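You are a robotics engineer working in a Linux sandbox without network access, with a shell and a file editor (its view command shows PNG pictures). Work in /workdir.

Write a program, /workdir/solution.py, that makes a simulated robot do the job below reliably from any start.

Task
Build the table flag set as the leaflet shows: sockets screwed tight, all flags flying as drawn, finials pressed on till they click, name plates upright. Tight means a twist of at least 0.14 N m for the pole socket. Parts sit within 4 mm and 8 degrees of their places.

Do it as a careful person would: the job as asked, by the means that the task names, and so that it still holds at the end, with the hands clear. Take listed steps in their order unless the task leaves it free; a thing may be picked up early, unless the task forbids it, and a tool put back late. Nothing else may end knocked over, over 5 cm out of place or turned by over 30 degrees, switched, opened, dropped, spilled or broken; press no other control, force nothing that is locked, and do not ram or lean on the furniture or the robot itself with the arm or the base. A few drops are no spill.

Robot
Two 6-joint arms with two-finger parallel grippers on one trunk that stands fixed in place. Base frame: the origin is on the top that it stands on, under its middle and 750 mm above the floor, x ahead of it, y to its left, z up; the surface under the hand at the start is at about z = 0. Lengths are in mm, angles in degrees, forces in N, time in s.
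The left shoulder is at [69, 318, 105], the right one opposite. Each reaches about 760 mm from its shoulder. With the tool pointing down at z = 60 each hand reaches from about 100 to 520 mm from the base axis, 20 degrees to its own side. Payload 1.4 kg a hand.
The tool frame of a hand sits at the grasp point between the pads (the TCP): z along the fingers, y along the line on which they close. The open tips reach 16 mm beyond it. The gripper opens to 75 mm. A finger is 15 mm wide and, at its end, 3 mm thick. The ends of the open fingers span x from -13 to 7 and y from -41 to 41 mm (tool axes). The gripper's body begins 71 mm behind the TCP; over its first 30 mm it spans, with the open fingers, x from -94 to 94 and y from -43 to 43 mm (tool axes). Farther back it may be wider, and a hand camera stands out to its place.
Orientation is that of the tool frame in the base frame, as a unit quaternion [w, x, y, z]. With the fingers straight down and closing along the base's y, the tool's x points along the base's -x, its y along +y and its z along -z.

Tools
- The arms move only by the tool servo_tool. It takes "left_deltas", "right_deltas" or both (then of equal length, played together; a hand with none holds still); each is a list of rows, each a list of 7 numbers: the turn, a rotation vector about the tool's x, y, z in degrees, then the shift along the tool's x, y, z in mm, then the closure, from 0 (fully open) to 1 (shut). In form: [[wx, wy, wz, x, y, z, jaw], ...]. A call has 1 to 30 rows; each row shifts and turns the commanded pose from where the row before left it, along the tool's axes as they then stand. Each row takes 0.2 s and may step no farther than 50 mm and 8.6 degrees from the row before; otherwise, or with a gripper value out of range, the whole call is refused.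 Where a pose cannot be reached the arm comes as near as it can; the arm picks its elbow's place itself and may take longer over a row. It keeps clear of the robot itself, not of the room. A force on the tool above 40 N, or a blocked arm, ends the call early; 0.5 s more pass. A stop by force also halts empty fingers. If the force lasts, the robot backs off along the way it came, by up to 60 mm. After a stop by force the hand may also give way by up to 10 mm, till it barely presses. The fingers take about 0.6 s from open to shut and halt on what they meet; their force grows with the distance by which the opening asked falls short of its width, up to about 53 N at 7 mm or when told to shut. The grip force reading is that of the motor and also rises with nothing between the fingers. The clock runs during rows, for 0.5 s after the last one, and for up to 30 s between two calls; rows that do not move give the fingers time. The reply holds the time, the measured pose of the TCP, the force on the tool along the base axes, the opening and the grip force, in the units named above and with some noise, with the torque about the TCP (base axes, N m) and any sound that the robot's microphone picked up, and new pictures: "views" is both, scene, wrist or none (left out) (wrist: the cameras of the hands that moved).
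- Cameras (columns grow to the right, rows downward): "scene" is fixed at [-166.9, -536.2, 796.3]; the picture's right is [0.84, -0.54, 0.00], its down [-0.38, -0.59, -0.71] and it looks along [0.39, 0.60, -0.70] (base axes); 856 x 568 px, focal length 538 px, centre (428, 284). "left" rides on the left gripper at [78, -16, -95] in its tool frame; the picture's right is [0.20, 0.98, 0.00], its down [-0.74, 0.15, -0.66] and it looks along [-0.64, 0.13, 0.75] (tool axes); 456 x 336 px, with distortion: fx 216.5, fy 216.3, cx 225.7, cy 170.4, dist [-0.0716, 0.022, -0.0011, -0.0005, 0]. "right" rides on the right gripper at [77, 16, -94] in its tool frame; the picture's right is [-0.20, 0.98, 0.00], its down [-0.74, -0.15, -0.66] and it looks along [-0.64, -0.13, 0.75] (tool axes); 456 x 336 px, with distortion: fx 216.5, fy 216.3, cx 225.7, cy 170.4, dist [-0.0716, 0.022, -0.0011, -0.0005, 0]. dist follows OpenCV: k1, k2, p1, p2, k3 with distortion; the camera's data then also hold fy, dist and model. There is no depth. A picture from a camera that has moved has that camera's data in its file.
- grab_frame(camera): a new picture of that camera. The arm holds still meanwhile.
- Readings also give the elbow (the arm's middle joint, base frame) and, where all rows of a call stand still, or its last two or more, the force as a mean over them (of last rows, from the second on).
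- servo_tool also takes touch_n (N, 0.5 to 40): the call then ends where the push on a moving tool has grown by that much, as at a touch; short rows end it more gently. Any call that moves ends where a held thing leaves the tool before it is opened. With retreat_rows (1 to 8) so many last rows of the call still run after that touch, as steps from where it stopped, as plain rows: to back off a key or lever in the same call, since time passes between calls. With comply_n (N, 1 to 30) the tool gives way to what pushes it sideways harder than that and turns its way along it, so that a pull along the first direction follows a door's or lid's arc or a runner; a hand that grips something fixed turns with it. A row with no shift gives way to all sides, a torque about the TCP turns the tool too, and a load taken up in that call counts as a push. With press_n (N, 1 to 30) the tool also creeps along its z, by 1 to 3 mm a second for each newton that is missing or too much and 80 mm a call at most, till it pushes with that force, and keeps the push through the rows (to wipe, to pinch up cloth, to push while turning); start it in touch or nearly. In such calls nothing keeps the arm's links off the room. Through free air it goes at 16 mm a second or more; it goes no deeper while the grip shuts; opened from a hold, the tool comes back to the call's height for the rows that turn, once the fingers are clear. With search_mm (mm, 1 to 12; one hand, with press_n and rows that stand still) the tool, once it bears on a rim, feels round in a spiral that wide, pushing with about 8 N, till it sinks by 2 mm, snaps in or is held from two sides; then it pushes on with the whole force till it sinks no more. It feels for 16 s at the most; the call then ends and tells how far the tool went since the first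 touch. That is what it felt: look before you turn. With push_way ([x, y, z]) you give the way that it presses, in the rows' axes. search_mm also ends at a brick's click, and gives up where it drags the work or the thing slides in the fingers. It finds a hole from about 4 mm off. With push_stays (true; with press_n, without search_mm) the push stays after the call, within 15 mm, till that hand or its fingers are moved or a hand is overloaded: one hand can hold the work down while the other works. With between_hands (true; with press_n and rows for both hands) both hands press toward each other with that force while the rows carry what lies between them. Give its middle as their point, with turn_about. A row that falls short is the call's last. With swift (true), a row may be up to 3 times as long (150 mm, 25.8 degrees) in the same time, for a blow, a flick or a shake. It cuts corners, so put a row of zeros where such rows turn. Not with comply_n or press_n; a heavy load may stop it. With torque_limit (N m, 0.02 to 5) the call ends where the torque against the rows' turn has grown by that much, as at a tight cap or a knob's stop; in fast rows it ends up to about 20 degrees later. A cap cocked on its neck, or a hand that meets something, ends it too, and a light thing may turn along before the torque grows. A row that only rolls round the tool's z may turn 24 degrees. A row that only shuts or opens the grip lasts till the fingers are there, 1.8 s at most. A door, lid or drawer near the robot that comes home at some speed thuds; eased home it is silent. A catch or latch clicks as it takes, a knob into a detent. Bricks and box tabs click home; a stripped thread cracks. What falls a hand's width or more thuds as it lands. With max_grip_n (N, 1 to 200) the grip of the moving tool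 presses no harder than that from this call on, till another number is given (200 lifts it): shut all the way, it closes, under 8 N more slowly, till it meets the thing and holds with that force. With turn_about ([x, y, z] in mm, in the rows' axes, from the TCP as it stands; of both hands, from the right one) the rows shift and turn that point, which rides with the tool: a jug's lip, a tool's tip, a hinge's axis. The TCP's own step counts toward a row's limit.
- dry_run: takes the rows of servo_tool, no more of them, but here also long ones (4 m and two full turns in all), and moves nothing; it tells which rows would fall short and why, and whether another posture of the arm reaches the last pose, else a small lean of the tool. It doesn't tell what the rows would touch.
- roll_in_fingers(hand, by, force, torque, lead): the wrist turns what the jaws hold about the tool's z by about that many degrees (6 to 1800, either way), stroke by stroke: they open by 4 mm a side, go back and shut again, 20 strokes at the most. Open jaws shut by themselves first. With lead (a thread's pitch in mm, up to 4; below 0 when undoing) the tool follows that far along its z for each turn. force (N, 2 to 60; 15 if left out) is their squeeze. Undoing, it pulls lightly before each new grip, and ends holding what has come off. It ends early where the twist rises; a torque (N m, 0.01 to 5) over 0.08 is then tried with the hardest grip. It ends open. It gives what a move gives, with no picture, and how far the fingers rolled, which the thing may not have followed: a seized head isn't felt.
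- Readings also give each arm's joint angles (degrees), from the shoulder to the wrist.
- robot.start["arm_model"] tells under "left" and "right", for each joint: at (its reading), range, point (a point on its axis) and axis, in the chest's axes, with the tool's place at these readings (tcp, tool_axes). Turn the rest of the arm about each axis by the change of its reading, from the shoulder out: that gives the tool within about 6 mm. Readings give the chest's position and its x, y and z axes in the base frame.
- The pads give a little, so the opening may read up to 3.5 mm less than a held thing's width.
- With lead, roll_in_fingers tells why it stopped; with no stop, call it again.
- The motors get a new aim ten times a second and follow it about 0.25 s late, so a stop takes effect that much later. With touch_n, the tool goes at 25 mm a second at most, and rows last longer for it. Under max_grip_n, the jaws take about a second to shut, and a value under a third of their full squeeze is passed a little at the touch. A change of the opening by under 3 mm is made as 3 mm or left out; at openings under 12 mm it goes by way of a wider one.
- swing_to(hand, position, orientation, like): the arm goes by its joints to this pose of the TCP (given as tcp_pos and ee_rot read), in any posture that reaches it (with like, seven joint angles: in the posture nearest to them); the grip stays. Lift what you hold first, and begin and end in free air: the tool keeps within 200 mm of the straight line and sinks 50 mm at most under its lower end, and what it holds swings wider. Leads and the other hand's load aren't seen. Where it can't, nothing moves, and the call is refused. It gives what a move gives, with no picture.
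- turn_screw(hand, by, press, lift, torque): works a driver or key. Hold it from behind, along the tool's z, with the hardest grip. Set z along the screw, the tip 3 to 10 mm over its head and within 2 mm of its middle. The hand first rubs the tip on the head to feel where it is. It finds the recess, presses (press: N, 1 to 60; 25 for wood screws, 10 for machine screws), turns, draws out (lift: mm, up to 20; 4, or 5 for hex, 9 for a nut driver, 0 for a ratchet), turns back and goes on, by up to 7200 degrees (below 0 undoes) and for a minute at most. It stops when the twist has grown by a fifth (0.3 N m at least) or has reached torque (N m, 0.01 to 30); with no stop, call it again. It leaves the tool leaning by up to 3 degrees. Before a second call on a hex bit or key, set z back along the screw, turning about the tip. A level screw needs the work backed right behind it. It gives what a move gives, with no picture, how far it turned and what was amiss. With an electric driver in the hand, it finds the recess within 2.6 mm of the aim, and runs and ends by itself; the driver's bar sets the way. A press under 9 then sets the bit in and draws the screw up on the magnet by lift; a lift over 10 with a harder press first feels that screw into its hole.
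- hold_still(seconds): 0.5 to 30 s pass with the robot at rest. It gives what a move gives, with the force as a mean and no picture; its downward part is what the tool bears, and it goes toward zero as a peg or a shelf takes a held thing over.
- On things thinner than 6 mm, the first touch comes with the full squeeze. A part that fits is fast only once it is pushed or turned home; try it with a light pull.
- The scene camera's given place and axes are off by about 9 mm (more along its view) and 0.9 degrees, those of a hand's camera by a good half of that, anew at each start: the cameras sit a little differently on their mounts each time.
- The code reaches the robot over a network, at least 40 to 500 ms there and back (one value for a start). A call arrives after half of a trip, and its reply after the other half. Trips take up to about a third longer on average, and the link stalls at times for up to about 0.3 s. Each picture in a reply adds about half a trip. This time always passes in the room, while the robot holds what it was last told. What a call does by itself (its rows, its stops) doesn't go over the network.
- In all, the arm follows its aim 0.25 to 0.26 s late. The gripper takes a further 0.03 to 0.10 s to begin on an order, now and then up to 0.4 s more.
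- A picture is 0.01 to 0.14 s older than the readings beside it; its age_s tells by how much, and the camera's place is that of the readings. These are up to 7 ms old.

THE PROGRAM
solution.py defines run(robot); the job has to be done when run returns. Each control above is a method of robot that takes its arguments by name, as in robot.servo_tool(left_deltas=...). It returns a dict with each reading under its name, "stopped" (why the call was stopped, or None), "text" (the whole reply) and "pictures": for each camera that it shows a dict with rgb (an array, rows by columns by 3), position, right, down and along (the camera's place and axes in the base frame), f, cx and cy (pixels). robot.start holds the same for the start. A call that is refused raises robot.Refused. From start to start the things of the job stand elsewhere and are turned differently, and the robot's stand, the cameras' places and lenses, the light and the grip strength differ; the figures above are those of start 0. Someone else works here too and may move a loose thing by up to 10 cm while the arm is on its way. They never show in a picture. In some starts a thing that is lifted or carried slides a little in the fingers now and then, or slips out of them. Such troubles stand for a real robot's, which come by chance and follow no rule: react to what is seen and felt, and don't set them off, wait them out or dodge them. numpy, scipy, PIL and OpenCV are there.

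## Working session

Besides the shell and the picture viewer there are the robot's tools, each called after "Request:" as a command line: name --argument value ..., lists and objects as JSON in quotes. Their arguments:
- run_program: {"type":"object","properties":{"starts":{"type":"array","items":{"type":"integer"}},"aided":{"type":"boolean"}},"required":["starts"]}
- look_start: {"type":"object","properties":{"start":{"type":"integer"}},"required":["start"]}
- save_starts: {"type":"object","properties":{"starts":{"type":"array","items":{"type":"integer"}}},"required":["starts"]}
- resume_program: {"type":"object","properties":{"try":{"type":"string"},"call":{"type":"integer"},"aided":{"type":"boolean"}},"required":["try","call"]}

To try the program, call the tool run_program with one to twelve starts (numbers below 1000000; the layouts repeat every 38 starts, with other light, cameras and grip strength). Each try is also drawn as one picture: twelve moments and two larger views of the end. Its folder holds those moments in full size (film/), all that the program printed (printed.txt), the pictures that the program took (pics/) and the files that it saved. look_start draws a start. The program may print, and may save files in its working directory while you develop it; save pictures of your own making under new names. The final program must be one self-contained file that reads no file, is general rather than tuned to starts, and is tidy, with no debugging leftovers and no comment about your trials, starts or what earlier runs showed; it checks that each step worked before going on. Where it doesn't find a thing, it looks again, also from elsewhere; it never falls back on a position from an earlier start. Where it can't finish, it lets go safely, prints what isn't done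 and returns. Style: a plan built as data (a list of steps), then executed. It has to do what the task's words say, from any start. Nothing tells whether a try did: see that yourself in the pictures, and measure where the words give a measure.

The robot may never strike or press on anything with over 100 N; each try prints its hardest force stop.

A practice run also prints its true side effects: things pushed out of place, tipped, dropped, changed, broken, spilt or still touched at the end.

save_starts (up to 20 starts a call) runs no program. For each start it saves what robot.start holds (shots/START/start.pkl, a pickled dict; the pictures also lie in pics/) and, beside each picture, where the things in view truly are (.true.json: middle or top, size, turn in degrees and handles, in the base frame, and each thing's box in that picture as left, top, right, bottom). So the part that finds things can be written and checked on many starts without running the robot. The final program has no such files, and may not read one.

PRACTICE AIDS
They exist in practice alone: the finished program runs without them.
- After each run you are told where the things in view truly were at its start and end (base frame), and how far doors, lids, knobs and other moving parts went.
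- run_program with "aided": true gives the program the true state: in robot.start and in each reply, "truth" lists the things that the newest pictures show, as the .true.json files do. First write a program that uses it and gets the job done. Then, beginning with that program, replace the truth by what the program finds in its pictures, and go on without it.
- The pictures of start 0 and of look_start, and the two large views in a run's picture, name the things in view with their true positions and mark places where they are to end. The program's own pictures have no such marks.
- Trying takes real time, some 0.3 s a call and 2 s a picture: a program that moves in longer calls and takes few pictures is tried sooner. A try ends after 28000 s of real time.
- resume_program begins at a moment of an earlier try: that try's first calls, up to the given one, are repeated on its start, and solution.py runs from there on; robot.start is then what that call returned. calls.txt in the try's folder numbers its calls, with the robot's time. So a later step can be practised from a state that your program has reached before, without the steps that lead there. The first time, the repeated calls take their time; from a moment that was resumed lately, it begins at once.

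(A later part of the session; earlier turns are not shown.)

```bash
cd /workdir && cat ed.py && grep -n "def load" -A8 src/f_arm.py && grep -n "class Kind" -A32 src/b_shapes.py && cat src/m_fitting.py
```

```text
def sub(f,a,b):
    p='/workdir/src/'+f+'.py'; s=open(p).read(); assert s.count(a)==1,(f,s.count(a),a); open(p,'w').write(s.replace(a,b))
def between(f,a,b,new):
    """replace from the start of a up to (not including) b"""
    p='/workdir/src/'+f+'.py'; s=open(p).read(); assert s.count(a)==1,(f,s.count(a),a); i=s.index(a); j=s.index(b,i+1) if b else len(s); open(p,'w').write(s[:i]+new+s[j:])
232:    def load(self):
233-        """The things that the hand carries, with their poses in tool axes."""
234-        things = {self.held: np.eye(4), **self.riders} if self.held else {}
235-        return {thing: inverse(self.grasp) @ at for thing, at in things.items()}
236-
237-    def hand(self, width, skip=()):
238-        """The balls of the gripper and of what it carries, in tool axes."""
239-        load = [moved_balls(at, thing.kind.balls) for thing, at in self.load().items() if thing not in skip]
240-        return np.concatenate([gripper_balls(self.side, width), *load])
60:class Kind:
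61-    """A sort of thing: its pieces, the colours that give it away, the ways it may rest, as (roll, pitch), and its inner edges."""
62-
63-    def __init__(self, name, solids, colours=(), rests=((0, 0),), rims=()):
64-        self.name, self.solids, self.colours, self.drawn = name, solids, colours, solids + list(rims)
65-        self.corners = np.concatenate([solid.corners for solid in solids])
66-        self.balls = np.concatenate([solid.balls() for solid in solids])
67-        self.middle, self.size = (self.corners.min(0) + self.corners.max(0)) / 2, np.ptp(self.corners, axis=0)
68-        self.rests = np.array([turn(X, roll) @ turn(Y, pitch) @ shift(*-self.middle) for roll, pitch in rests])
69-        self.rests[:, 2, 3] -= carry(self.rests, self.corners)[..., 2].min(1)
70-        self.skin = {colour: np.zeros((0, 6)) for colour in colours}
71-        for solid in solids:
72-            if solid.colour in colours:
73-                points, normals = solid.skin(int(np.clip(solid.radius ** 2 / 25, 60, 900)))
74-                bare = np.all([other.distance(points + 0.05 * unit(normals)) > 0 for other in solids], 0)
75-                self.skin[solid.colour] = np.concatenate([self.skin[solid.colour], np.hstack([points, normals])[bare]])
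76-        self.area = sum(length(skin[:, 3:]).sum() for skin in self.skin.values()) / 4
77-
78-
79-@dataclass(eq=False)
80-class Thing:
81-    kind: Kind
82-    pose: np.ndarray
83-    score: float = 0.0
84-    support: float = 0.0
85-    tries: int = 0  # how often a hand has set out for it
86-    missed: tuple = ()  # the tool poses at which a grip on it has failed
87-    failed: tuple = ()  # those at which it did not get into its seat
88-
89-    def pieces(self):
90-        return [(solid, self.pose) for solid in self.kind.solids]
91-
92-    def merit(self):


# ---------------------------------------------------------------- bringing a part into its seat

HOVER = 3.0


def seat(cell, place, height):
    return cell.base.pose @ shift(*place, height)


def sight_base(cell, views, point):
    """Sets the base, with all that is on it, to where the views show it near a point."""
    seen = sight_stand(cell, cell.base, views, point)
    if seen.support < 0.45:
        cell.lost.add(cell.base)
        raise Trouble("the base has moved")
    if seen.support > 0:
        move_along(cell, cell.base, seen.pose)


def by_base(cell, view, point):
    """The view, moved so that it shows the base where that is taken to be."""
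    seen = sight_stand(cell, cell.base, [view], point)
    return view.moved(cell.base.pose @ inverse(seen.pose), 0.4) if seen.support > 0.45 else view


def check_seat(cell, kind, k, view=None):
    """Makes sure from two sides that a part is in its seat. One that is found elsewhere counts as loose again."""
    part = cell.mounted[kind, k]
    in_base = inverse(cell.base.pose) @ part.pose

    def misplaced(seen):
        rises = carry(seen, kind.corners)[:, Z] - carry(cell.base.pose @ in_base, kind.corners)[:, Z]
        print("    in seat?", kind.name, rises.max(), (inverse(cell.base.pose @ in_base) @ seen)[:3, 3])
        return np.abs(rises).max() > 4.5 or length((inverse(cell.base.pose @ in_base) @ seen)[:2, 3]) > 5

    if view:
        sight_base(cell, [view], part.pose[:3, 3])
        views = [view, by_base(cell, cell.look_at(part.pose[:3, 3] + 35 * UP, 180, skip=[part], square_to=view, elevation=40), part.pose[:3, 3])]
        seen = fit_thing(kind, part.pose, views, cell.others(part), (1.5, 1.5, 2, 3, 3, 3), (5, 3, 2))
        print(f"    seat support {seen.support:.2f}")
        if seen.support > 0.65 and not misplaced(seen.pose):
            return
    views, found = locate(cell, part), part.pose
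    if length(found[:3, 3] - (cell.base.pose @ in_base)[:3, 3]) < 30:
        sight_base(cell, views, found[:3, 3])
    part.pose = found if misplaced(found) else cell.base.pose @ in_base
    if misplaced(found):
        del cell.mounted[kind, k]
        raise Trouble(f"the {kind.name} is not in its seat")


def sight_top(top, views, part):
    """Sets the top of a pole to where the views show it under a held part; tells whether they fix its place."""
    start = best_shift(top.kind.drawn, top.pose, [view.without([part]) for view in views], 12)
    fit = fit_outline(top.kind.drawn, start, views, (2, 2, 2, 1, 1, 0.1), part.pieces(), (3, 2, 2))
    print(f"    top seen {fit.support:.2f} n {fit.count}", fit.pose[:3, 3] - top.pose[:3, 3], fit.spread[:3], "from foot", fit.pose[:3, 3] - part.pose[:3, 3])
    if fit.support > 0.5:
        top.pose, top.support = pose(top.pose[:3, :3], fit.pose[:3, 3]), fit.support
    return fit.support > 0.5 and fit.spread[:2].max() < 0.7


def likeliest_spot(misses, capture, sight_line):
    """Where a hole most likely is, from its supposed place, after the part has met its rim at these spots.

    The flatter the camera's line of sight, the less it tells about the distance."""
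    steps = np.arange(-8, 8.1, 0.25)
    spots, along = np.dstack(np.meshgrid(steps, steps)), unit(sight_line[:2])
    stretch = np.clip(1.3 * length(sight_line[:2]) / abs(sight_line[Z]), 1, 2.5)
    belief = (1 + (length(spots - (spots @ along)[..., None] * along * (1 - 1 / stretch)) / 2) ** 2) ** -2.5
    for miss in misses:
        belief *= 1 - 0.92 * np.exp(-length((spots - miss) / capture) ** 4)
    return spots.reshape(-1, 2)[cv2.GaussianBlur(belief, (0, 0), sigmaX=2 * capture[0], sigmaY=2 * capture[1]).argmax()]


class Insertion:
    """Feels the held part into a hole or onto a pin of the target, whose rim lies that high above the move's goal.

    capture is how far off the part may be along the target's x and y, and probe how far below the rim it is sent."""

    def __init__(self, cell, move, target, rim, capture, probe):
        self.cell, self.arm, self.part, self.target, self.capture, self.probe = cell, move.arm, move.arm.held, target, np.array(capture), probe
        self.at_rim, self.aside = inverse(target.pose) @ move.goal @ shift(z=rim), np.zeros(2)

    def tool(self, height):
        return self.target.pose @ shift(*self.aside, height) @ self.at_rim @ self.arm.grasp

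    def place(self, T=None):
        """Where the part, or another pose, is from the part's place on the rim."""
        return (inverse(self.target.pose) @ (self.part.pose if T is None else T))[:3, 3] - self.at_rim[:3, 3]

    def line_up(self, height, tries):
        return self.arm.line_up(self.tool(height), -UP, 0.45 * self.capture.min(), tries, inverse(self.arm.grasp)[:3, 3])

    def sight_base(self, views):
        sight_base(self.cell, views, (self.target.pose @ self.at_rim)[:3, 3])

    def arrive(self):
        self.cell.go(self.arm, self.arm.postures(self.tool(HOVER + 14)))
        if self.target is self.cell.base:
            self.sight_base([check_grip(self.arm)])

    def take_sight(self, helped):
        """Looks where the target lies under the part, and gives the line of sight.

        If help is asked for, or the hand's own camera looks too flatly, the other hand looks on from the side."""
        cell, arm, target, on_base = self.cell, self.arm, self.target, self.target is self.cell.base
        self.line_up(HOVER + 4 * (not on_base), 1)
        views = [check_grip(arm)]
        sight_line = self.place(views[0].camera)
        for _ in range(2):
            views += side_views(cell, arm, views) if helped or not on_base or unit(sight_line)[Z] < 0.5 else []
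            if len(views) > 1:
                fit_grasp(arm, views)
                arm.taken = arm.grasp
            if on_base:
                self.sight_base(views)
            if on_base or sight_top(target, views, self.part):
                break
        if not on_base and not target.support > 0.5:
            cell.lost.add(min(cell.all(POLE), key=lambda pole: pole.distance(target.pose[None, :3, 3])))
            raise Trouble("the top of the pole is not to be seen")
        return UP if len(views) > 1 else sight_line

    def peck(self):
        """Lowers the part, shaking it a little if it stands on the rim, and tells whether it went in."""
        arm, probe, above = self.arm, self.probe, self.place()
        arm.glide(shift(z=-above[Z] - probe) @ arm.tool, 3)
        first = self.place()
        if self.place()[Z] > -0.55 * probe:
            arm.servo(arm.aim + SHAKE)
        if -0.15 * probe > self.place()[Z] > -0.55 * probe:
            push(arm, 4)
        print("    peck", self.aside, "above", above, "reached", first, self.place(), arm.force)
        return self.place()[Z] < -0.55 * probe and length(self.place()[:2] / (self.capture + 6)) < 1

    def run(self):
        arm = self.arm
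        self.part.failed += (self.tool(0),)
        self.arrive()
        for series in range(4):
            self.aside, misses = np.zeros(2), []
            arm.renew_aim(120)
            sight_line = self.take_sight(series > 0)
            for _ in range(2 + series if self.target is self.cell.base else 1 + series // 2):
                self.aside = likeliest_spot(misses, self.capture, sight_line)
                if self.line_up(HOVER, 4) > 3:
                    arm.stale = np.inf
                else:
                    misses.append(self.place()[:2])
                    if self.peck():
                        return
                arm.glide(shift(z=HOVER + 9 - self.place()[Z]) @ arm.tool, 5)
                if arm.stale == np.inf:
                    break
        raise Trouble(f"the {self.part.kind.name} doesn't find its seat")


def push(arm, force, at=None, **options):
    """Bears straight down with a force, where the tool is or at another pose, shaking the joints so that all of it comes through."""
    posture = arm.joints if at is None else arm.postures(at)
    aim = (arm.read if at is None else arm.build.read_joints(posture, 0)) + arm.push_offset(posture, force)
    aims = np.concatenate([np.linspace(arm.aim, aim, int(np.abs(aim - arm.aim).max() / 2) + 4)[1:], aim + 0.6 * SHAKE])
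    if force and arm.first_short(aims) is not None or arm.drive(aims, **options):
        arm.shunned.append(posture)
        raise Trouble(f"the {arm.name} arm can't bear down in that posture")


def lower(arm, rest, rim, drop, **options):
    """Slides the held part from a rim that high straight down to the height of a pose, or so near it that it may drop the rest."""
    top, height = arm.tool, rest[2, 3]
    for _ in range(8):
        left = arm.held.pose[2, 3] - height
        goal = shift(z=arm.tool[2, 3] - top[2, 3] - min(left + 2, 22)) @ top
        arm.glide(goal, 4, **options)
        if arm.tool[2, 3] - goal[2, 3] > 5 and arm.held.pose[2, 3] - height < rim - 14:
            arm.servo(arm.aim + SHAKE)
        print("    lower", arm.held.pose[2, 3] - height, offset(arm.tool, top), arm.force, arm.reply[arm.name + "_grasp_force"], arm.width)
        if length(offset(arm.tool, top)[:2]) > 3.9:
            raise Trouble(f"the {arm.held.kind.name} goes down beside its seat")
        if left < 20 or arm.tool[2, 3] - goal[2, 3] > 8:
            break
    if arm.held.pose[2, 3] - height > drop:
        raise Trouble(f"the {arm.held.kind.name} sticks on its way down")
```

```bash
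cd /workdir && cat > e21.py <<'EOF'
from ed import *
# flange grips
sub('n_sockets','''SOCKET_END_GRIPS = ''','''FLANGE_GRIPS = Grips(SOCKET, 27, 36, 25, lambda x, height, tilt, depth: 3 + ((depth - 6) / 7) ** 2, [0], [7], ROUND, np.arange(-135, 136, 7.5), (6, 9.5, 12.5))
SOCKET_END_GRIPS = ''')
sub('n_sockets','(SOCKET_GRIPS, SOCKET_END_GRIPS), LOW_LIFT','(SOCKET_GRIPS, SOCKET_END_GRIPS, FLANGE_GRIPS), LOW_LIFT')
# plates
sub('r_plates','''PLATE_SEATED = 22.0
''','''EDGE_GRIPS = Grips(PLATES[0], 34.2, 48, 30, lambda x, height, tilt, depth: 8 + ((abs(x) - 24) / 8) ** 2 + (np.sin(np.radians(tilt)) / 0.15) ** 2 + (depth - 13.6) / 2,
                   both_ways((16, 24, 32)), [0], (0, 180), both_ways((0, 7, 14, 166, 173, 180)), (13.6, 14.4, 15.2), shift(z=17.1) @ turn(X, 90), press=2.5)
PLATE_SEATED = 22.0
''')
sub('r_plates','''        return cheapest_move(cell, arm, plate, grips, grasps, costs, goals, (back / 6) ** 2, LIFT)

    return Errand(plate, (PLATE_GRIPS,), LIFT, move)
''','''        if grips is EDGE_GRIPS:
            return any_grip(arm, grips, grasps, costs)
        return cheapest_move(cell, arm, plate, grips, grasps, costs, goals, (back / 6) ** 2, LIFT)

    return Errand(plate, (PLATE_GRIPS, EDGE_GRIPS), LIFT, move, [(plate.kind.rests[0], [0])])


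def fetch_plate(cell, k):
    """Gets a name plate into a fit grip. One that lies flat is lifted by its edges, and the other hand takes it by its faces."""
    plate = cell.all(PLATES[k])[0]
    errand = plate_errand(cell, plate, k)
    if not next_move(cell, errand, plate, 0):
        fly_flag(cell, 2 * k, 15, 50)  # its cloth may be in the hand's way; the last step swings it home
    move = fetch(cell, plate.kind, plate_errand, k)
    if move.grips is PLATE_GRIPS:
        return move
    meet(cell, move.arm, Errand(plate, [PLATE_GRIPS], 0, lambda *option: errand.move(*option) or any_grip(*option[:3], option[3] + 10)))
    hand_over(cell, move.arm)
    return fetch_plate(cell, k)
''')
between('r_plates','''    plate = cell.all(PLATES[k])[0]
    if not next_move(cell, plate_errand(cell, plate, k), plate, 0):''','''    corner = np.sign''','''    move = fetch_plate(cell, k)
    arm, plate, level = move.arm, move.arm.held, inverse(cell.base.pose) @ move.goal
''')
sub('h_search','''def second_opinions(''','''def lettering_up(plate, views):
    """The pose of a name plate, turned over if the views show its lettering in the lower half."""
    over, darker = plate.pose @ shift(z=plate.kind.size[Z]) @ turn(X, 180), 0
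    spots = carry(np.array([plate.pose, over]), np.column_stack(grid(np.arange(-36, 36), [0], (21, 23, 25))))
    for view in views:
        light = np.log(sample(view.rgb, view.pixels(spots)).mean(-1) + 1)
        darker += sample(view.open, view.pixels(spots)).min(0) / 255 @ (light[0] - light[1]) * abs(unit(view.camera[:3, 3] - plate.middle()) @ over[:3, Y])
    return over if darker > 0 else plate.pose


def second_opinions(''')
sub('l_handling','''                thing.pose = stars_up(thing, [view.without(cell.all(*FLAGS[1:])) for view in views])
''','''                thing.pose = stars_up(thing, [view.without(cell.all(*FLAGS[1:])) for view in views])
            if kind in PLATES and lean(thing.pose) > 30:
                thing.pose = lettering_up(thing, views)
''')
# last resort of putting away
sub('l_handling','''    spins = np.arange(0, 360, 15) if is_round and not upright and cell.holder(thing) else [0]
''','''    spins = np.arange(0, 360, 15) if is_round and not upright and cell.holder(thing) else [0]
    riders = cell.holder(thing).riders if cell.holder(thing) else {}
    corners = np.concatenate([thing.kind.corners] + [carry(at, rider.kind.corners) for rider, at in riders.items()])
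''')
sub('l_handling','''drop - carry(goals, thing.kind.corners)[..., 2].min(1)''','''drop - carry(goals, corners)[..., 2].min(1)''')
between('l_handling','def put_away(',None,'''def put_away(cell, arm):
    """Leaves what a hand holds on the table: in a way in which it rests, or else as it hangs from the fingers."""
    kind, options = arm.held.kind, [(arm, arm.grips, arm.grasp[None], np.zeros(1))]
    hanging = shift(z=10) @ pose((turn(Y, np.array([120, 240, 150, 210, 180])) @ inverse(arm.grasp))[:, :3, :3]) @ shift(*-kind.middle)
    for drop, rest in (*itertools.product((0.5, 5, 12), kind.rests[:0:-1] if kind is POLE else kind.rests[::-1]), *itertools.product((2, 15, 35), hanging)):
        for move in resting_moves(cell, arm.held, options, rest, LYING_LEANS, drop):
            return set_down(cell, move, LIFT)
    raise Trouble(f"there is no place to leave the {kind.name}")
''')
sub('p_flags','''            if angle == 0:
                bear(giver, -force, starts[0])
            apart = bear(taker, force, joint @ turn(Y, angle) @ inverse(joint) @ starts[1])
''','''            rocked = joint @ turn(Y, angle) @ inverse(joint) @ starts[1]
            if angle == 0:
                bear(giver, -force, starts[0])
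            apart = bear(taker, force, rocked if taker.leeway(taker.solve(rocked)) > 0 else starts[1])
''')
sub('p_flags','''            if angle == 0:
                taker.look(), giver.look()
''','')
EOF
python e21.py && sed -n 1,140p src/f_arm.py
```

```text
# ---------------------------------------------------------------- the arms

STIFFNESS = np.radians([80, 80, 80, 10, 10, 10])  # N m per degree
SHAKE = np.outer((1.5, -1.1, 0.7, -0.3, 0), (0.35, 0.65, -0.45, -0.5, -0.55, 0.45))
ROW_MM, ROW_DEGREES = 48.0, 8.3
SHORTFALL = re.compile(r"\(row (\d+): .*?short by ([\d.]+) mm")


def friction(q):
    """Degrees that each joint trails its aim."""
    return np.array([0.25, 0.27, 0.1, 0.48, 0.48, 0.43]) + (0, 0.09, 0.13, 0.02, 0.03, 0) * np.abs(weight_torques(q)) / STIFFNESS


def eased(count):
    """Shares of a way, from its first step to its end, that begin and end gently."""
    steps = np.minimum(1, np.minimum(np.arange(count) + 0.8, np.arange(count)[::-1] * 0.8 + 0.3) / 2.2)
    return np.cumsum(steps) / steps.sum()


class Arm:
    """One arm. It is told true poses; it turns them into what the motors must read, and leads their friction."""

    def __init__(self, robot, name):
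        self.robot, self.name, self.side = robot, name, SIDES[name]
        self.stated_root = shift(60, 300 * self.side)
        self.build = Build(self.side, np.eye(4))
        self.gains = np.ones(3)
        self.held, self.grips, self.grasp, self.taken = None, None, None, None
        self.riders = {}  # things that are stuck to the held one, with their poses in its frame
        self.opening = OPENING
        self.way, self.bias = np.zeros(6), np.zeros(6)
        self.stale = np.inf  # rows since the commanded pose was set afresh; endless once it is no longer known
        self.shunned, self.heard = [], ""  # postures that the robot wouldn't take; sounds
        self.take_readings(robot.start)
        self.aim, self.arrived = self.read, self.tool

    def take_readings(self, reply):
        self.reply = reply
        angles, mirror = reply[f"{self.name}_joint angles"], -self.side
        read = np.array([mirror * angles[0], angles[1], angles[3], angles[4], mirror * (angles[5] - 90), mirror * angles[6]])
        frames = links(self.stated_root, read)
        rates = np.radians(1000 * np.array([joint_torques(frames, frames[6, :3, 3], way) for way in np.eye(3)]))
        miss = reply[f"{self.name}_tcp_pos"] - frames[6, :3, 3]
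        self.read = read + rates.T @ np.linalg.solve(rates @ rates.T + 12 * np.eye(3), miss)
        self.heard += reply.get("heard") or ""
        for thing, at in self.load().items():
            thing.pose = self.tool @ at
        self.width, self.force = reply[f"{self.name}_gripper_width"], np.array(reply[f"{self.name}_wrist_force"])

    @property
    def joints(self):
        return self.build.true_joints(self.read, self.way)

    @property
    def tool(self):
        return self.frames(self.joints)[6]

    def frames(self, q):
        return links(self.build.root, q, self.build.tool)

    def solve(self, tool):
        return solve_joints(self.build.root, tool, self.build.tool)

    def leeway(self, q):
        """Degrees left to the nearest joint limit; far below 0 where there is no posture."""
        read = q - self.build.zero
        return np.nan_to_num(np.minimum(read - JOINT_LOW, JOINT_HIGH - read).min(-1), nan=-99)

    def steps(self, aims):
        """The tool's steps from each of these joint aims to the next, as shift and turn."""
        tools = links(self.stated_root, np.clip(aims, JOINT_LOW + 0.3, JOINT_HIGH - 0.3))[:, 6]
        return untwist(inverse(tools[:-1]) @ tools[1:])

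    def rows(self, steps):
        jaw = float(np.clip(1 - self.opening / OPENING, 0, 1))
        return {f"{self.name}_deltas": [[*map(float, step[3:]), *map(float, step[:3]), jaw] for step in steps]}

    def first_short(self, aims):
        """The number of the first of these aims that the robot says it would fall short of, or None."""
        asked = np.unique(np.linspace(0, len(aims) - 1, 30).round().astype(int))
        short = SHORTFALL.search(self.robot.dry_run(**self.rows(self.steps([self.aim, *aims[asked]])))["text"])
        return asked[int(short[1]) - 1] if short else None

    def drive(self, aims, **options):
        """Sends the joints through these aims, and tells why they were stopped, if they were."""
        steps = []
        for aim in np.clip(aims, JOINT_LOW + 0.3, JOINT_HIGH - 0.3):
            splits = (self.steps(np.linspace(self.aim, aim, count)) for count in itertools.count(2))
            steps += list(next(split for split in splits if length(split[:, :3]).max() < ROW_MM and length(split[:, 3:]).max() < ROW_DEGREES))
            self.aim = aim
        for first in range(0, len(steps), 30):
            self.take_readings(self.robot.servo_tool(**self.rows(steps[first:first + 30]), **options))
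            short = SHORTFALL.search(self.reply["text"])
            stop = self.reply["stopped"] or short and float(short[2]) >= 3 and "the pose is out of its reach"
            self.stale += np.inf if stop or short else len(steps[first:first + 30])
            if stop:
                self.aim = self.read
                self.shunned += [self.joints] * bool(short)
                return stop
        return None

    def servo(self, aims, **options):
        stop = self.drive(aims, **options)
        if stop:
            raise Trouble(f"the {self.name} arm was stopped: {stop}")

    def renew_aim(self, after=0):
        """Sets the commanded pose afresh if it has drifted for so many rows, or is not known. Only for use in free air."""
        if self.stale < after:
            return
        aim = np.clip(self.read, JOINT_LOW + 1, JOINT_HIGH - 1)
        tool, mirror = links(self.stated_root, aim)[6], -self.side
        like = [mirror * aim[0], aim[1], 0, aim[2], aim[3], mirror * aim[4] + 90, mirror * aim[5]]
        reply = self.robot.swing_to(hand=self.name, position=tool[:3, 3].tolist(), like=[float(a) for a in like],
                                    orientation=np.roll(Rotation.from_matrix(tool[:3, :3]).as_quat(), 1).tolist())
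        self.aim, self.stale, self.bias = aim, 0, np.zeros(6)
        self.take_readings(reply)

    def aims_for(self, path):
        """Aims that take the joints through true angles in spite of their friction, and the way that each then went last."""
        last, way, aims = self.joints, self.way, []
        lead = np.clip(self.aim - self.read, -friction(last) - 0.4, friction(last) + 0.4)
        for q, usual in zip(path, friction(path)):
            most = np.maximum(usual, np.abs(lead) - 0.03 * np.abs(q - last))
            lead = np.clip(lead + 2 * (q - last), np.where(lead < 0, -most, -usual), np.where(lead > 0, most, usual))
            way, last = np.clip(way + (q - last) / 0.15, -1, 1), q
            aims.append(self.build.read_joints(q, way) + lead)
        return np.array(aims), way

    def follow(self, path, **options):
        """Moves through true joint angles, a row for each."""
        aims, self.way = self.aims_for(np.array(path))
        self.servo(aims, **options)

    def travel(self, stops):
        """Moves in straight lines of the joints through the given postures, and tells whether it got there.

        Of a way that the robot wouldn't follow, no more is tried than the very beginning; an arm that is held up goes back."""
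```

```bash
cd /workdir && diff -rq src src_041; grep -n "FLANGE_GRIPS\|EDGE_GRIPS\|lettering_up\|hanging" src/*.py | cut -c1-150; sed -n 140,240p src/f_arm.py
```

```text
Files src/d_vision.py and src_041/d_vision.py differ
Files src/h_search.py and src_041/h_search.py differ
Files src/l_handling.py and src_041/l_handling.py differ
Files src/n_sockets.py and src_041/n_sockets.py differ
Files src/o_poles.py and src_041/o_poles.py differ
Files src/p_flags.py and src_041/p_flags.py differ
Files src/r_plates.py and src_041/r_plates.py differ
src/h_search.py:121:def lettering_up(plate, views):
src/l_handling.py:47:                thing.pose = lettering_up(thing, views)
src/l_handling.py:529:    hanging = shift(z=10) @ pose((turn(Y, np.array([120, 240, 150, 210, 180])) @ inverse(arm.grasp))[:, :3, :3]) @ shift(*-kind.
src/l_handling.py:530:    for drop, rest in (*itertools.product((0.5, 5, 12), kind.rests[:0:-1] if kind is POLE else kind.rests[::-1]), *itertools.pro
src/n_sockets.py:9:FLANGE_GRIPS = Grips(SOCKET, 27, 36, 25, lambda x, height, tilt, depth: 3 + ((depth - 6) / 7) ** 2, [0], [7], ROUND, np.arange(-135
src/n_sockets.py:24:    return Errand(socket, (SOCKET_GRIPS, SOCKET_END_GRIPS, FLANGE_GRIPS), LOW_LIFT, move, SOCKET_RESTS)
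src/r_plates.py:7:EDGE_GRIPS = Grips(PLATES[0], 34.2, 48, 30, lambda x, height, tilt, depth: 8 + ((abs(x) - 24) / 8) ** 2 + (np.sin(np.radians(tilt)) 
src/r_plates.py:19:        if grips is EDGE_GRIPS:
src/r_plates.py:23:    return Errand(plate, (PLATE_GRIPS, EDGE_GRIPS), LIFT, move, [(plate.kind.rests[0], [0])])
        Of a way that the robot wouldn't follow, no more is tried than the very beginning; an arm that is held up goes back."""
        path, last = [], self.joints
        for stop in stops:
            tools = self.frames(np.linspace(last, stop, 8))[:, 6]
            steps = untwist(inverse(tools[:-1]) @ tools[1:])
            rows = max(7 * length(steps[:, :3]).max() / 44, 7 * length(steps[:, 3:]).max() / 7.6, np.abs(stop - last).max() / 7)
            path += list(last + (stop - last) * eased(int(rows) + 4)[:, None])
            last = stop
        aims, way = self.aims_for(np.array(path))
        short = self.first_short(aims)
        if short is not None:
            if short < 3:
                self.drive(aims[:5])
            else:
                self.shunned.append(path[short])
            return False
        self.way = way
        self.servo(aims)
        self.bias, self.arrived = np.zeros(6), self.tool
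        if np.abs(self.aim - self.read).max() < 3:
            return True
        print("    held up", self.name, self.aim - self.read, self.force, self.stale)
        if self.stale < np.inf:
            self.shunned.append(self.joints)
            self.servo(aims[::-1])
        if np.abs(self.aim - self.read).max() >= 3:
            self.aim, self.stale = self.read, np.inf
        return False

    def postures(self, tools):
        path = self.solve(tools)
        if self.leeway(path).min() < -1.5:
            raise Trouble(f"the {self.name} arm can't reach that far")
        return path

    def glide(self, goal, step=10.0, **options):
        """Moves the tool in a straight line, by at most step mm a row."""
        way = offset(goal, self.tool)
        count = int(max(length(way[:3]), 2.5 * length(way[3:])) / step + 2.5)
        self.follow(self.postures(nudge(self.tool, way * eased(count)[:, None])), **options)

    def settle(self, posture):
        """Shakes the joints loose from their friction round a posture."""
        self.servo(self.build.read_joints(posture, 0) + SHAKE)
        self.way = np.zeros(6)

    def line_up(self, goal, way, within, tries=3, point=(0, 0, 0)):
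        """Comes up to a pose along a way, after shaking the joints loose, till a point of the tool is near enough to its line.

        Tells how near that is."""
        path = self.postures(pose(position=np.outer(np.linspace(-9, 0, 5), way)) @ goal)
        going = np.clip((path[-1] - path[0]) / 0.7, -1, 1)
        wanted = self.build.read_joints(path, going)
        for gain in (0.7, 0.5, 0.4, 0.4)[:tries]:
            self.servo(np.concatenate([wanted[0] + SHAKE, wanted[1:] + friction(path[-1]) * going]) + self.bias)
            self.way, self.bias = going, np.clip(self.bias + gain * (wanted[-1] - self.read), -2, 2)
            miss = carry(self.tool, [point])[0] - carry(goal, [point])[0]
            miss = length(miss - 0.6 * (miss @ way) * way)
            if miss < within:
                break
        print("      line up", gain, miss, self.bias, self.stale)
        return miss

    def push_offset(self, q, force, way=-UP):
        """What to add to the joint aims for the fingertips to push with a force, straight down or another way."""
        frames = self.frames(q)
        return joint_torques(frames, carry(frames[..., 6, :, :], [(0, 0, 9)])[..., 0, :], force * way) / STIFFNESS

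    def set_opening(self, opening, **options):
        self.opening = opening
        self.servo([self.aim] * 2, **options)

    def look(self):
        """A new picture from this hand, at rest."""
        self.servo([self.aim], views="wrist")
        pictures = self.reply.get("pictures") or {}
        if self.name not in pictures:
            pictures = self.robot.grab_frame(camera=self.name)["pictures"]
        view = View(pictures[self.name])
        view.side, view.read, view.way, view.width = self.side, self.read, self.way, self.width
        return self.place_view(view)

    def place_view(self, view):
        tool = self.frames(self.build.true_joints(view.read, view.way))[6]
        view.place(tool, tool @ self.build.camera, self.gains)
        return view

    def body(self, q):
        """The balls of the arm's links, without the gripper."""
        frames = self.frames(q)
        return np.concatenate([moved_balls(frames[..., k, :, :], balls) for k, balls in enumerate(LINK_BALLS)], -2)

    def load(self):
        """The things that the hand carries, with their poses in tool axes."""
        things = {self.held: np.eye(4), **self.riders} if self.held else {}
        return {thing: inverse(self.grasp) @ at for thing, at in things.items()}

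    def hand(self, width, skip=()):
        """The balls of the gripper and of what it carries, in tool axes."""
        load = [moved_balls(at, thing.kind.balls) for thing, at in self.load().items() if thing not in skip]
        return np.concatenate([gripper_balls(self.side, width), *load])
```

```bash
cd /workdir && cat > t97.py <<'EOF'
from fake import *
import sys,traceback
mode=sys.argv[1]
def go(f,*a):
    try: return f(*a)
    except Trouble as e: print('TROUBLE',e)
if mode=='table':
    cell,R=start('041_start63',984)
    for k in (0,1):
        e=plate_errand(cell,cell.all(PLATES[k])[0],k); t=time.time()
        m=next_move(cell,e,e.thing,1); print(k,m and (m.arm.name,m.cost,m.goal[:3,3],m.resting is not None),time.time()-t)
    m=go(fetch,cell,PLATES[0],plate_errand,0); print(m and (m.arm.name,m.cost))
if mode=='flat':
    for run,ck in (('041_start78',902),('041_start63',984),('041_start73',0),('041_start77',0)):
        import glob
        if not ck: ck=next(c[2] for c in (pickle.load(open(f,'rb')) for f in sorted(glob.glob(f'runs/{run}/ck_*'))) if 'plate' in c[4])
        for k in (0,1):
            cell=load(run,ck); p=cell.all(PLATES[k])[0]; rng=np.random.default_rng(k)
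            for trial in range(3):
                spot=cell.bare[rng.integers(len(cell.bare))]
                p.pose=shift(*spot)@turn(Z,rng.uniform(0,360))@p.kind.rests[1]
                e=plate_errand(cell,p,k); t=time.time(); m=next_move(cell,e,p,1)
                s=f'{run} {k} {spot} '+(f'{m.arm.name} {m.cost:.1f} w{m.grips.width} {m.grasp[:3,3]}' if m else 'none')
                if m:
                    a=m.arm; a.held,a.grasp,a.grips=p,m.grasp,m.grips
                    try:
                        q,m2=best_meeting(cell,a,Errand(p,[PLATE_GRIPS],0,lambda *o: e.move(*o) or any_grip(*o[:3],o[3]+10)),(0,0,0)); s+=f' -> {m2.cost:.1f} {m2.grasp[:3,3]} {180-lean(m2.grasp):.0f}'
                    except Trouble as x: s+=' '+str(x)
                    a.held=None
                print(s,f'{time.time()-t:.1f}s',flush=True)
if mode=='away':
    for run,ck in (('041_start56',100),('041_start60',143)):
        cell,R=start(run,ck); a=next(a for a in cell.arms if a.held); t=time.time(); go(put_away,cell,a); print(a.held,time.time()-t)
if mode=='flange':
    for ck in (344,396):
        cell=load('041_start72',ck); s=cell.loose(SOCKET)[0]; s.pose=squared_up(s.pose); s.missed=()
        k=[k for k in range(3) if (SOCKET,k) not in cell.mounted][0]; e=socket_errand(cell,s,k); t=time.time(); m=next_move(cell,e,s,2); print(m and (m.arm.name,m.cost,m.grips.width,m.goal[:3,3],lean(m.goal)),time.time()-t)
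EOF
for m in table flat away flange; do echo "== $m"; timeout 280 python t97.py $m 2>&1 | grep -v "line up" | cut -c1-190; done
```

```text
== table
0 ('right', np.float64(7.873790932908412), array([330. ,  20. ,   0.5]), True) 0.35593652725219727
1 None 0.029551029205322266
    China plate scores 0.96 1.00 (known 0.96 1.00), 0.6 mm from where it was, lean 4
    move: right cost 7.8 w 3.8 grasp at [11.7  0.  33. ] tilt 0 goal [330.   20.    0.5] lean 0
    confirmed 0.82 1.00 [0.  0.4 0.2 0.7 0.1 0. ]
    flag board seen 0.95 0.98 [-0.1 -0.   0.8] [-0.2  0.1 -0.1]
    pick miss [-0.  -0.5 -0.1 -0.2 -0.   0. ]
    in hand: width 3.5 support 1.00 n 40 [-0.1  0.1 -0.   0.5 -0.2  0. ] [0.3 0.2 1.1 0.2 0.7 0.2]
    flag board seen 0.96 1.00 [-0.1 -0.4  0.8] [-0.2  0.1 -0. ]
    move: right cost 7.1 w 3.8 grasp at [11.7 -0.  33. ] tilt 1 goal [330.   20.    0.5] lean 0
    in hand: width 3.5 support 1.00 n 40 [ 0.   0.  -0.  -0.   0.1 -0. ] [0.3 0.2 1.1 0.2 0.7 0.2]
    set down miss [ 0.6 -0.7 -0.1 -0.1 -0.1  0.1]
    China plate scores 0.95 0.99 (known 0.95 0.99), 0.8 mm from where it was, lean 0
    move: left cost 3.3 w 3.8 grasp at [-2.3  0.  33. ] tilt 0 goal [320.6 187.6  22.4] lean 8
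    confirmed 0.74 1.00 [-0.1 -0.   0.1 -0.3  0.1 -0. ]
    pick miss [ 0.2  0.2  0.  -0.1  0.1  0.1]
    in hand: width 3.5 support 0.87 n 34 [-0.2 -0.3 -0.4 -0.2 -0.1 -0. ] [0.4 0.2 1.1 0.3 1.  0.3]
    move: left cost 2.2 w 3.8 grasp at [-2.   0.2 33.4] tilt 0 goal [320.6 187.6  22.4] lean 8
('left', np.float64(2.1755819833249403))
== flat
041_start78 0 [130. 340.   0.] none 0.0s
041_start78 0 [350. 100.   0.] left 11.3 w34.2 [23.6 14.4 17.1] -> 5.9 [-32.9   0.   31.7] 20 0.8s
041_start78 0 [ 290. -460.    0.] right 11.3 w34.2 [23.6 14.4 17.1] -> 5.6 [-24.3  -0.   32.5] 10 0.6s
041_start78 1 [190. -40.   0.] right 11.3 w34.2 [-23.6  14.4  17.1] -> 4.4 [34.9 -0.  29.6] 40 1.0s
041_start78 1 [130.   0.   0.] right 11.3 w34.2 [-24.4  14.4  17.1] both hands don't get to the Germany plate 0.4s
041_start78 1 [150. 300.   0.] none 0.0s
041_start63 0 [190. 260.   0.] left 10.8 w34.2 [-21.7  13.4  17.1] -> 13.2 [34.7  0.  29.9] 70 0.5s
041_start63 0 [370.  20.   0.] left 11.3 w34.2 [-24.4  14.4  17.1] both hands don't get to the China plate 0.5s
041_start63 0 [ 310. -460.    0.] right 11.3 w34.2 [23.6 14.4 17.1] -> 6.4 [-24.3  -0.   32.5] 10 0.6s
041_start63 1 [170. -40.   0.] right 11.3 w34.2 [-24.4  14.4  17.1] both hands don't get to the Germany plate 0.5s
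041_start63 1 [130. -20.   0.] left 20.7 w34.2 [-19.1  14.1  17.1] -> 14.3 [34.7  0.  29.9] 70 0.7s
041_start63 1 [230. 240.   0.] left 9.9 w34.2 [24.6 13.6 17.1] both hands don't get to the Germany plate 0.4s
041_start73 0 [150. 280.   0.] none 0.0s
041_start73 0 [410.  20.   0.] left 12.3 w34.2 [-24.4  14.4  17.1] both hands don't get to the China plate 0.5s
041_start73 0 [ 290. -460.    0.] right 11.3 w34.2 [23.6 14.4 17.1] -> 5.7 [-30.    0.   33.1] 30 0.5s
041_start73 1 [ 350. -120.    0.] right 11.3 w34.2 [23.6 14.4 17.1] -> 5.6 [-24.3  -0.   32.5] 10 0.6s
041_start73 1 [ 350. -100.    0.] right 11.3 w34.2 [-24.4  14.4  17.1] both hands don't get to the Germany plate 0.4s
041_start73 1 [170. 240.   0.] left 20.9 w34.2 [-19.1  14.1  17.1] -> 15.3 [35.5  0.  28.7] 80 0.4s
041_start77 0 [210. 320.   0.] left 11.3 w34.2 [-23.6  14.4  17.1] -> 7.9 [23.1  0.  31.7] 20 0.6s
041_start77 0 [310. 120.   0.] left 11.3 w34.2 [23.6 14.4 17.1] -> 4.8 [-27.1  -0.   33.3] 10 0.8s
041_start77 0 [ 330. -460.    0.] right 11.3 w34.2 [23.6 14.4 17.1] -> 6.7 [-25.7  -0.   33. ] 0 0.5s
041_start77 1 [ 390. -100.    0.] right 11.3 w34.2 [-24.4  14.4  17.1] both hands don't get to the Germany plate 0.4s
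041_start77 1 [350. -80.   0.] right 12.2 w34.2 [-26.   15.1  17.1] both hands don't get to the Germany plate 0.3s
041_start77 1 [150. 300.   0.] none 0.0s
== away
    in hand: width 14.3 support 0.65 n 111 [ 0.3  0.2 -1.7  0.4 -0.4  0.3] [0.2 0.2 0.5 0.3 0.3 0.6]
    set down miss [-0.  -0.2  0.1 -0.1 -0.  -0. ]
None 2.3343253135681152
    in hand: width 0.7 support 0.86 n 176 [-1.  -0.1 -0.4  0.1 -0.5  0.2] [0.2 0.1 0.2 0.1 0.1 0.1]
    set down miss [ 0.2  0.2  0.8 -0.2  0.   0. ]
None 1.0184979438781738
== flange
('left', np.float64(17.15022511957887), 27, array([290. , 141.3,  16.6]), np.float64(101.0)) 1.8518345355987549
('left', np.float64(17.892691541723224), 27, array([199.3, 176.2,  16.6]), np.float64(101.0)) 3.7747581005096436
```

```bash
cd /workdir && cat > e22.py <<'EOF'
from ed import *
between('r_plates','EDGE_GRIPS = ','PLATE_SEATED = ','''EDGE_GRIPS = Grips(PLATES[0], 34.2, 48, 30, lambda x, height, tilt, depth: np.where(height * tilt > 0, 8, np.inf) + ((abs(height) - 28) / 8) ** 2 + abs(abs(tilt) - 90) / 7 + (depth - 13.6) / 2,
                   [0], both_ways((21, 27, 33)), (0, 180), both_ways(range(76, 105, 7)), (13.6, 14.4, 15.2), shift(z=17.1) @ turn(X, 90) @ turn(Y, 90), press=2.5)
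''')
EOF
python e22.py; python t97.py flat 2>&1 | cut -c1-170; cat > t98.py <<'EOF'
from fake import *
cell,R=start('041_start63',984)
p=cell.all(PLATES[0])[0]; p.pose=seat(cell,SLOTS[0],22); cell.mounted[PLATES[0],0]=p
e=plate_errand(cell,cell.all(PLATES[1])[0],1)
for n in (0,1):
    m=next_move(cell,e,e.thing,n); print(m and (m.arm.name,m.cost,m.goal[:3,3],m.resting is not None))
EOF
python t98.py
```

```text
041_start78 0 [130. 340.   0.] none 0.0s
041_start78 0 [350. 100.   0.] left 11.3 w34.2 [26.6 14.4 17.1] -> 4.5 [-32.9   0.   31.7] 20 0.8s
041_start78 0 [ 290. -460.    0.] right 11.3 w34.2 [26.6 14.4 17.1] -> 4.0 [-24.3  -0.   32.5] 10 0.7s
041_start78 1 [190. -40.   0.] right 11.3 w34.2 [-26.6  14.4  17.1] -> 3.2 [34.9 -0.  29.6] 40 1.1s
041_start78 1 [130.   0.   0.] right 13.3 w34.2 [19.  15.1 17.1] -> 13.6 [-32.6   0.   31.9] 50 0.5s
041_start78 1 [150. 300.   0.] none 0.0s
041_start63 0 [190. 260.   0.] left 11.2 w34.2 [-24.7  13.4  17.1] -> 12.9 [35.5  0.  28.7] 80 0.5s
041_start63 0 [370.  20.   0.] left 12.7 w34.2 [25.  15.1 17.1] -> 10.8 [-25.7  -0.   33. ] 0 0.7s
041_start63 0 [ 310. -460.    0.] right 11.3 w34.2 [26.6 14.4 17.1] -> 4.7 [-23.1  -0.   31.7] 20 0.7s
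041_start63 1 [170. -40.   0.] right 11.3 w34.2 [26.6 14.4 17.1] -> 4.5 [-23.1  -0.   31.7] 20 0.8s
041_start63 1 [130. -20.   0.] left 17.8 w34.2 [-30.5  14.8  17.1] -> 5.8 [23.1  0.  31.7] 20 0.8s
041_start63 1 [230. 240.   0.] left 11.2 w34.2 [-24.7  13.4  17.1] -> 7.7 [23.1  0.  31.7] 20 0.6s
041_start73 0 [150. 280.   0.] none 0.0s
041_start73 0 [410.  20.   0.] left 14.5 w34.2 [23.2 14.7 17.1] -> 4.9 [-35.6   0.   28.4] 50 1.1s
041_start73 0 [ 290. -460.    0.] right 11.3 w34.2 [26.6 14.4 17.1] -> 4.7 [-24.3  -0.   32.5] 10 0.6s
041_start73 1 [ 350. -120.    0.] right 11.3 w34.2 [26.6 14.4 17.1] -> 4.0 [-24.3  -0.   32.5] 10 0.7s
041_start73 1 [ 350. -100.    0.] right 11.3 w34.2 [26.6 14.4 17.1] -> 3.8 [-24.3  -0.   32.5] 10 0.6s
041_start73 1 [170. 240.   0.] none 0.0s
041_start77 0 [210. 320.   0.] left 11.3 w34.2 [-26.6  14.4  17.1] -> 6.0 [23.1  0.  31.7] 20 0.7s
041_start77 0 [310. 120.   0.] left 11.3 w34.2 [26.6 14.4 17.1] -> 3.7 [-27.1  -0.   33.3] 10 0.9s
041_start77 0 [ 330. -460.    0.] right 11.3 w34.2 [26.6 14.4 17.1] -> 6.1 [-25.7  -0.   33. ] 0 0.5s
041_start77 1 [ 390. -100.    0.] right 11.3 w34.2 [26.6 14.4 17.1] -> 3.9 [-34.9   0.   29.6] 40 0.8s
041_start77 1 [350. -80.   0.] none 0.0s
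041_start77 1 [150. 300.   0.] none 0.0s
None
None
```

```bash
cd /workdir && cat >> t98.py <<'EOF'
p=e.thing; print(p.pose, p.score, cell.all(FLAG_BOARD)[0].pose[:3,3], heading(cell.all(FLAG_BOARD)[0].pose))
print([(a.name,len(g)) for a,gr,g,c in holds(cell,e,p)])
for t in cell.things:
    if t is not p: print(t.kind.name,t.middle(),t.distance(p.middle()[None])[0].round(1), t in cell.mounted.values())
EOF
python t98.py; grep -n "plate" runs/041_start63/out.txt | head -20
```

```text
None
None
[[ -0.9   0.4   0.  134. ]
 [ -0.4  -0.9   0.  102.7]
 [  0.    0.    1.   22.8]
 [  0.    0.    0.    1. ]] 0.8875056296047172 [ 275.2 -182.8   -0.3] 8.064768366091064
[]
mast [-165.    0.  310.] 89.0 False
arm foot [ 60. 300.  10.] 95.2 False
arm foot [  60. -300.   10.] 300.8 False
leaflet [540.1 182.1 137.4] 288.7 False
laundry tray [425.3 639.   79.3] 425.5 False
tray of leads [ 535.1 -303.6    4.7] 293.9 False
base [246.4 121.5  17.4] 9.4 False
Chinese flag [361.4 118.3 144.7] 211.8 True
German flag [144.6  54.2 145.7] 76.3 True
office flag [239.9 100.2 146.8] 73.4 True
flag board [ 275.1 -182.8   16.2] 193.1 False
China plate [320.1 188.7  39.4] 160.3 True
pole board [293.4 394.6  16.8] 182.3 False
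pole [376.7 162.1 115.3] 243.2 True
pole [281.3 118.1 115.6] 139.8 True
pole [186.   74.1 115.9] 55.4 True
socket [376.6 161.8  41.3] 236.2 True
socket [185.9  73.9  41.9] 45.8 True
socket [281.2 117.9  41.6] 132.8 True
finial [373.6 160.9 199.1] 246.0 True
finial [278.2 116.9 199.4] 145.9 True
finial [182.9  72.9 199.6] 145.9 True
485:== ck 907 clock 2627 cpu 128 next 0 stand the China plate in its slot
486:## stand the China plate in its slot 0
491:    China plate scores 0.71 0.86 (known 0.71 0.86), 1.3 mm from where it was, lean 3
493:stand the China plate in its slot: no way is found to move the China plate
494:== ck 929 clock 2694 cpu 130 next 0 stand the Germany plate in its slot
495:## stand the Germany plate in its slot 0
496:    Germany plate scores 0.89 0.89 (known 0.89 0.89), 4.1 mm from where it was, lean 3
529:    in seat? Germany plate 1.6532696283286334 [ 0.22 -0.12 -0.58]
530:== ck 974 clock 2810 cpu 132 next 0 stand the China plate in its slot
531:## stand the China plate in its slot 1
533:    China plate scores 0.73 0.99 (known 0.61 0.69), 4.5 mm from where it was, lean 5
535:stand the China plate in its slot: no way is found to move the China plate
536:== ck 984 clock 2841 cpu 133 next 0 stand the China plate in its slot
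537:## stand the China plate in its slot 2
539:    China plate scores 0.64 0.91 (known 0.64 0.91), 0.8 mm from where it was, lean 2
541:stand the China plate in its slot: no way is found to move the China plate
542:== ck 994 clock 2876 cpu 134 next 0 stand the China plate in its slot
543:## stand the China plate in its slot 3
545:    China plate scores 0.70 0.97 (known 0.70 0.97), 1.1 mm from where it was, lean 8
547:stand the China plate in its slot: no way is found to move the China plate
```

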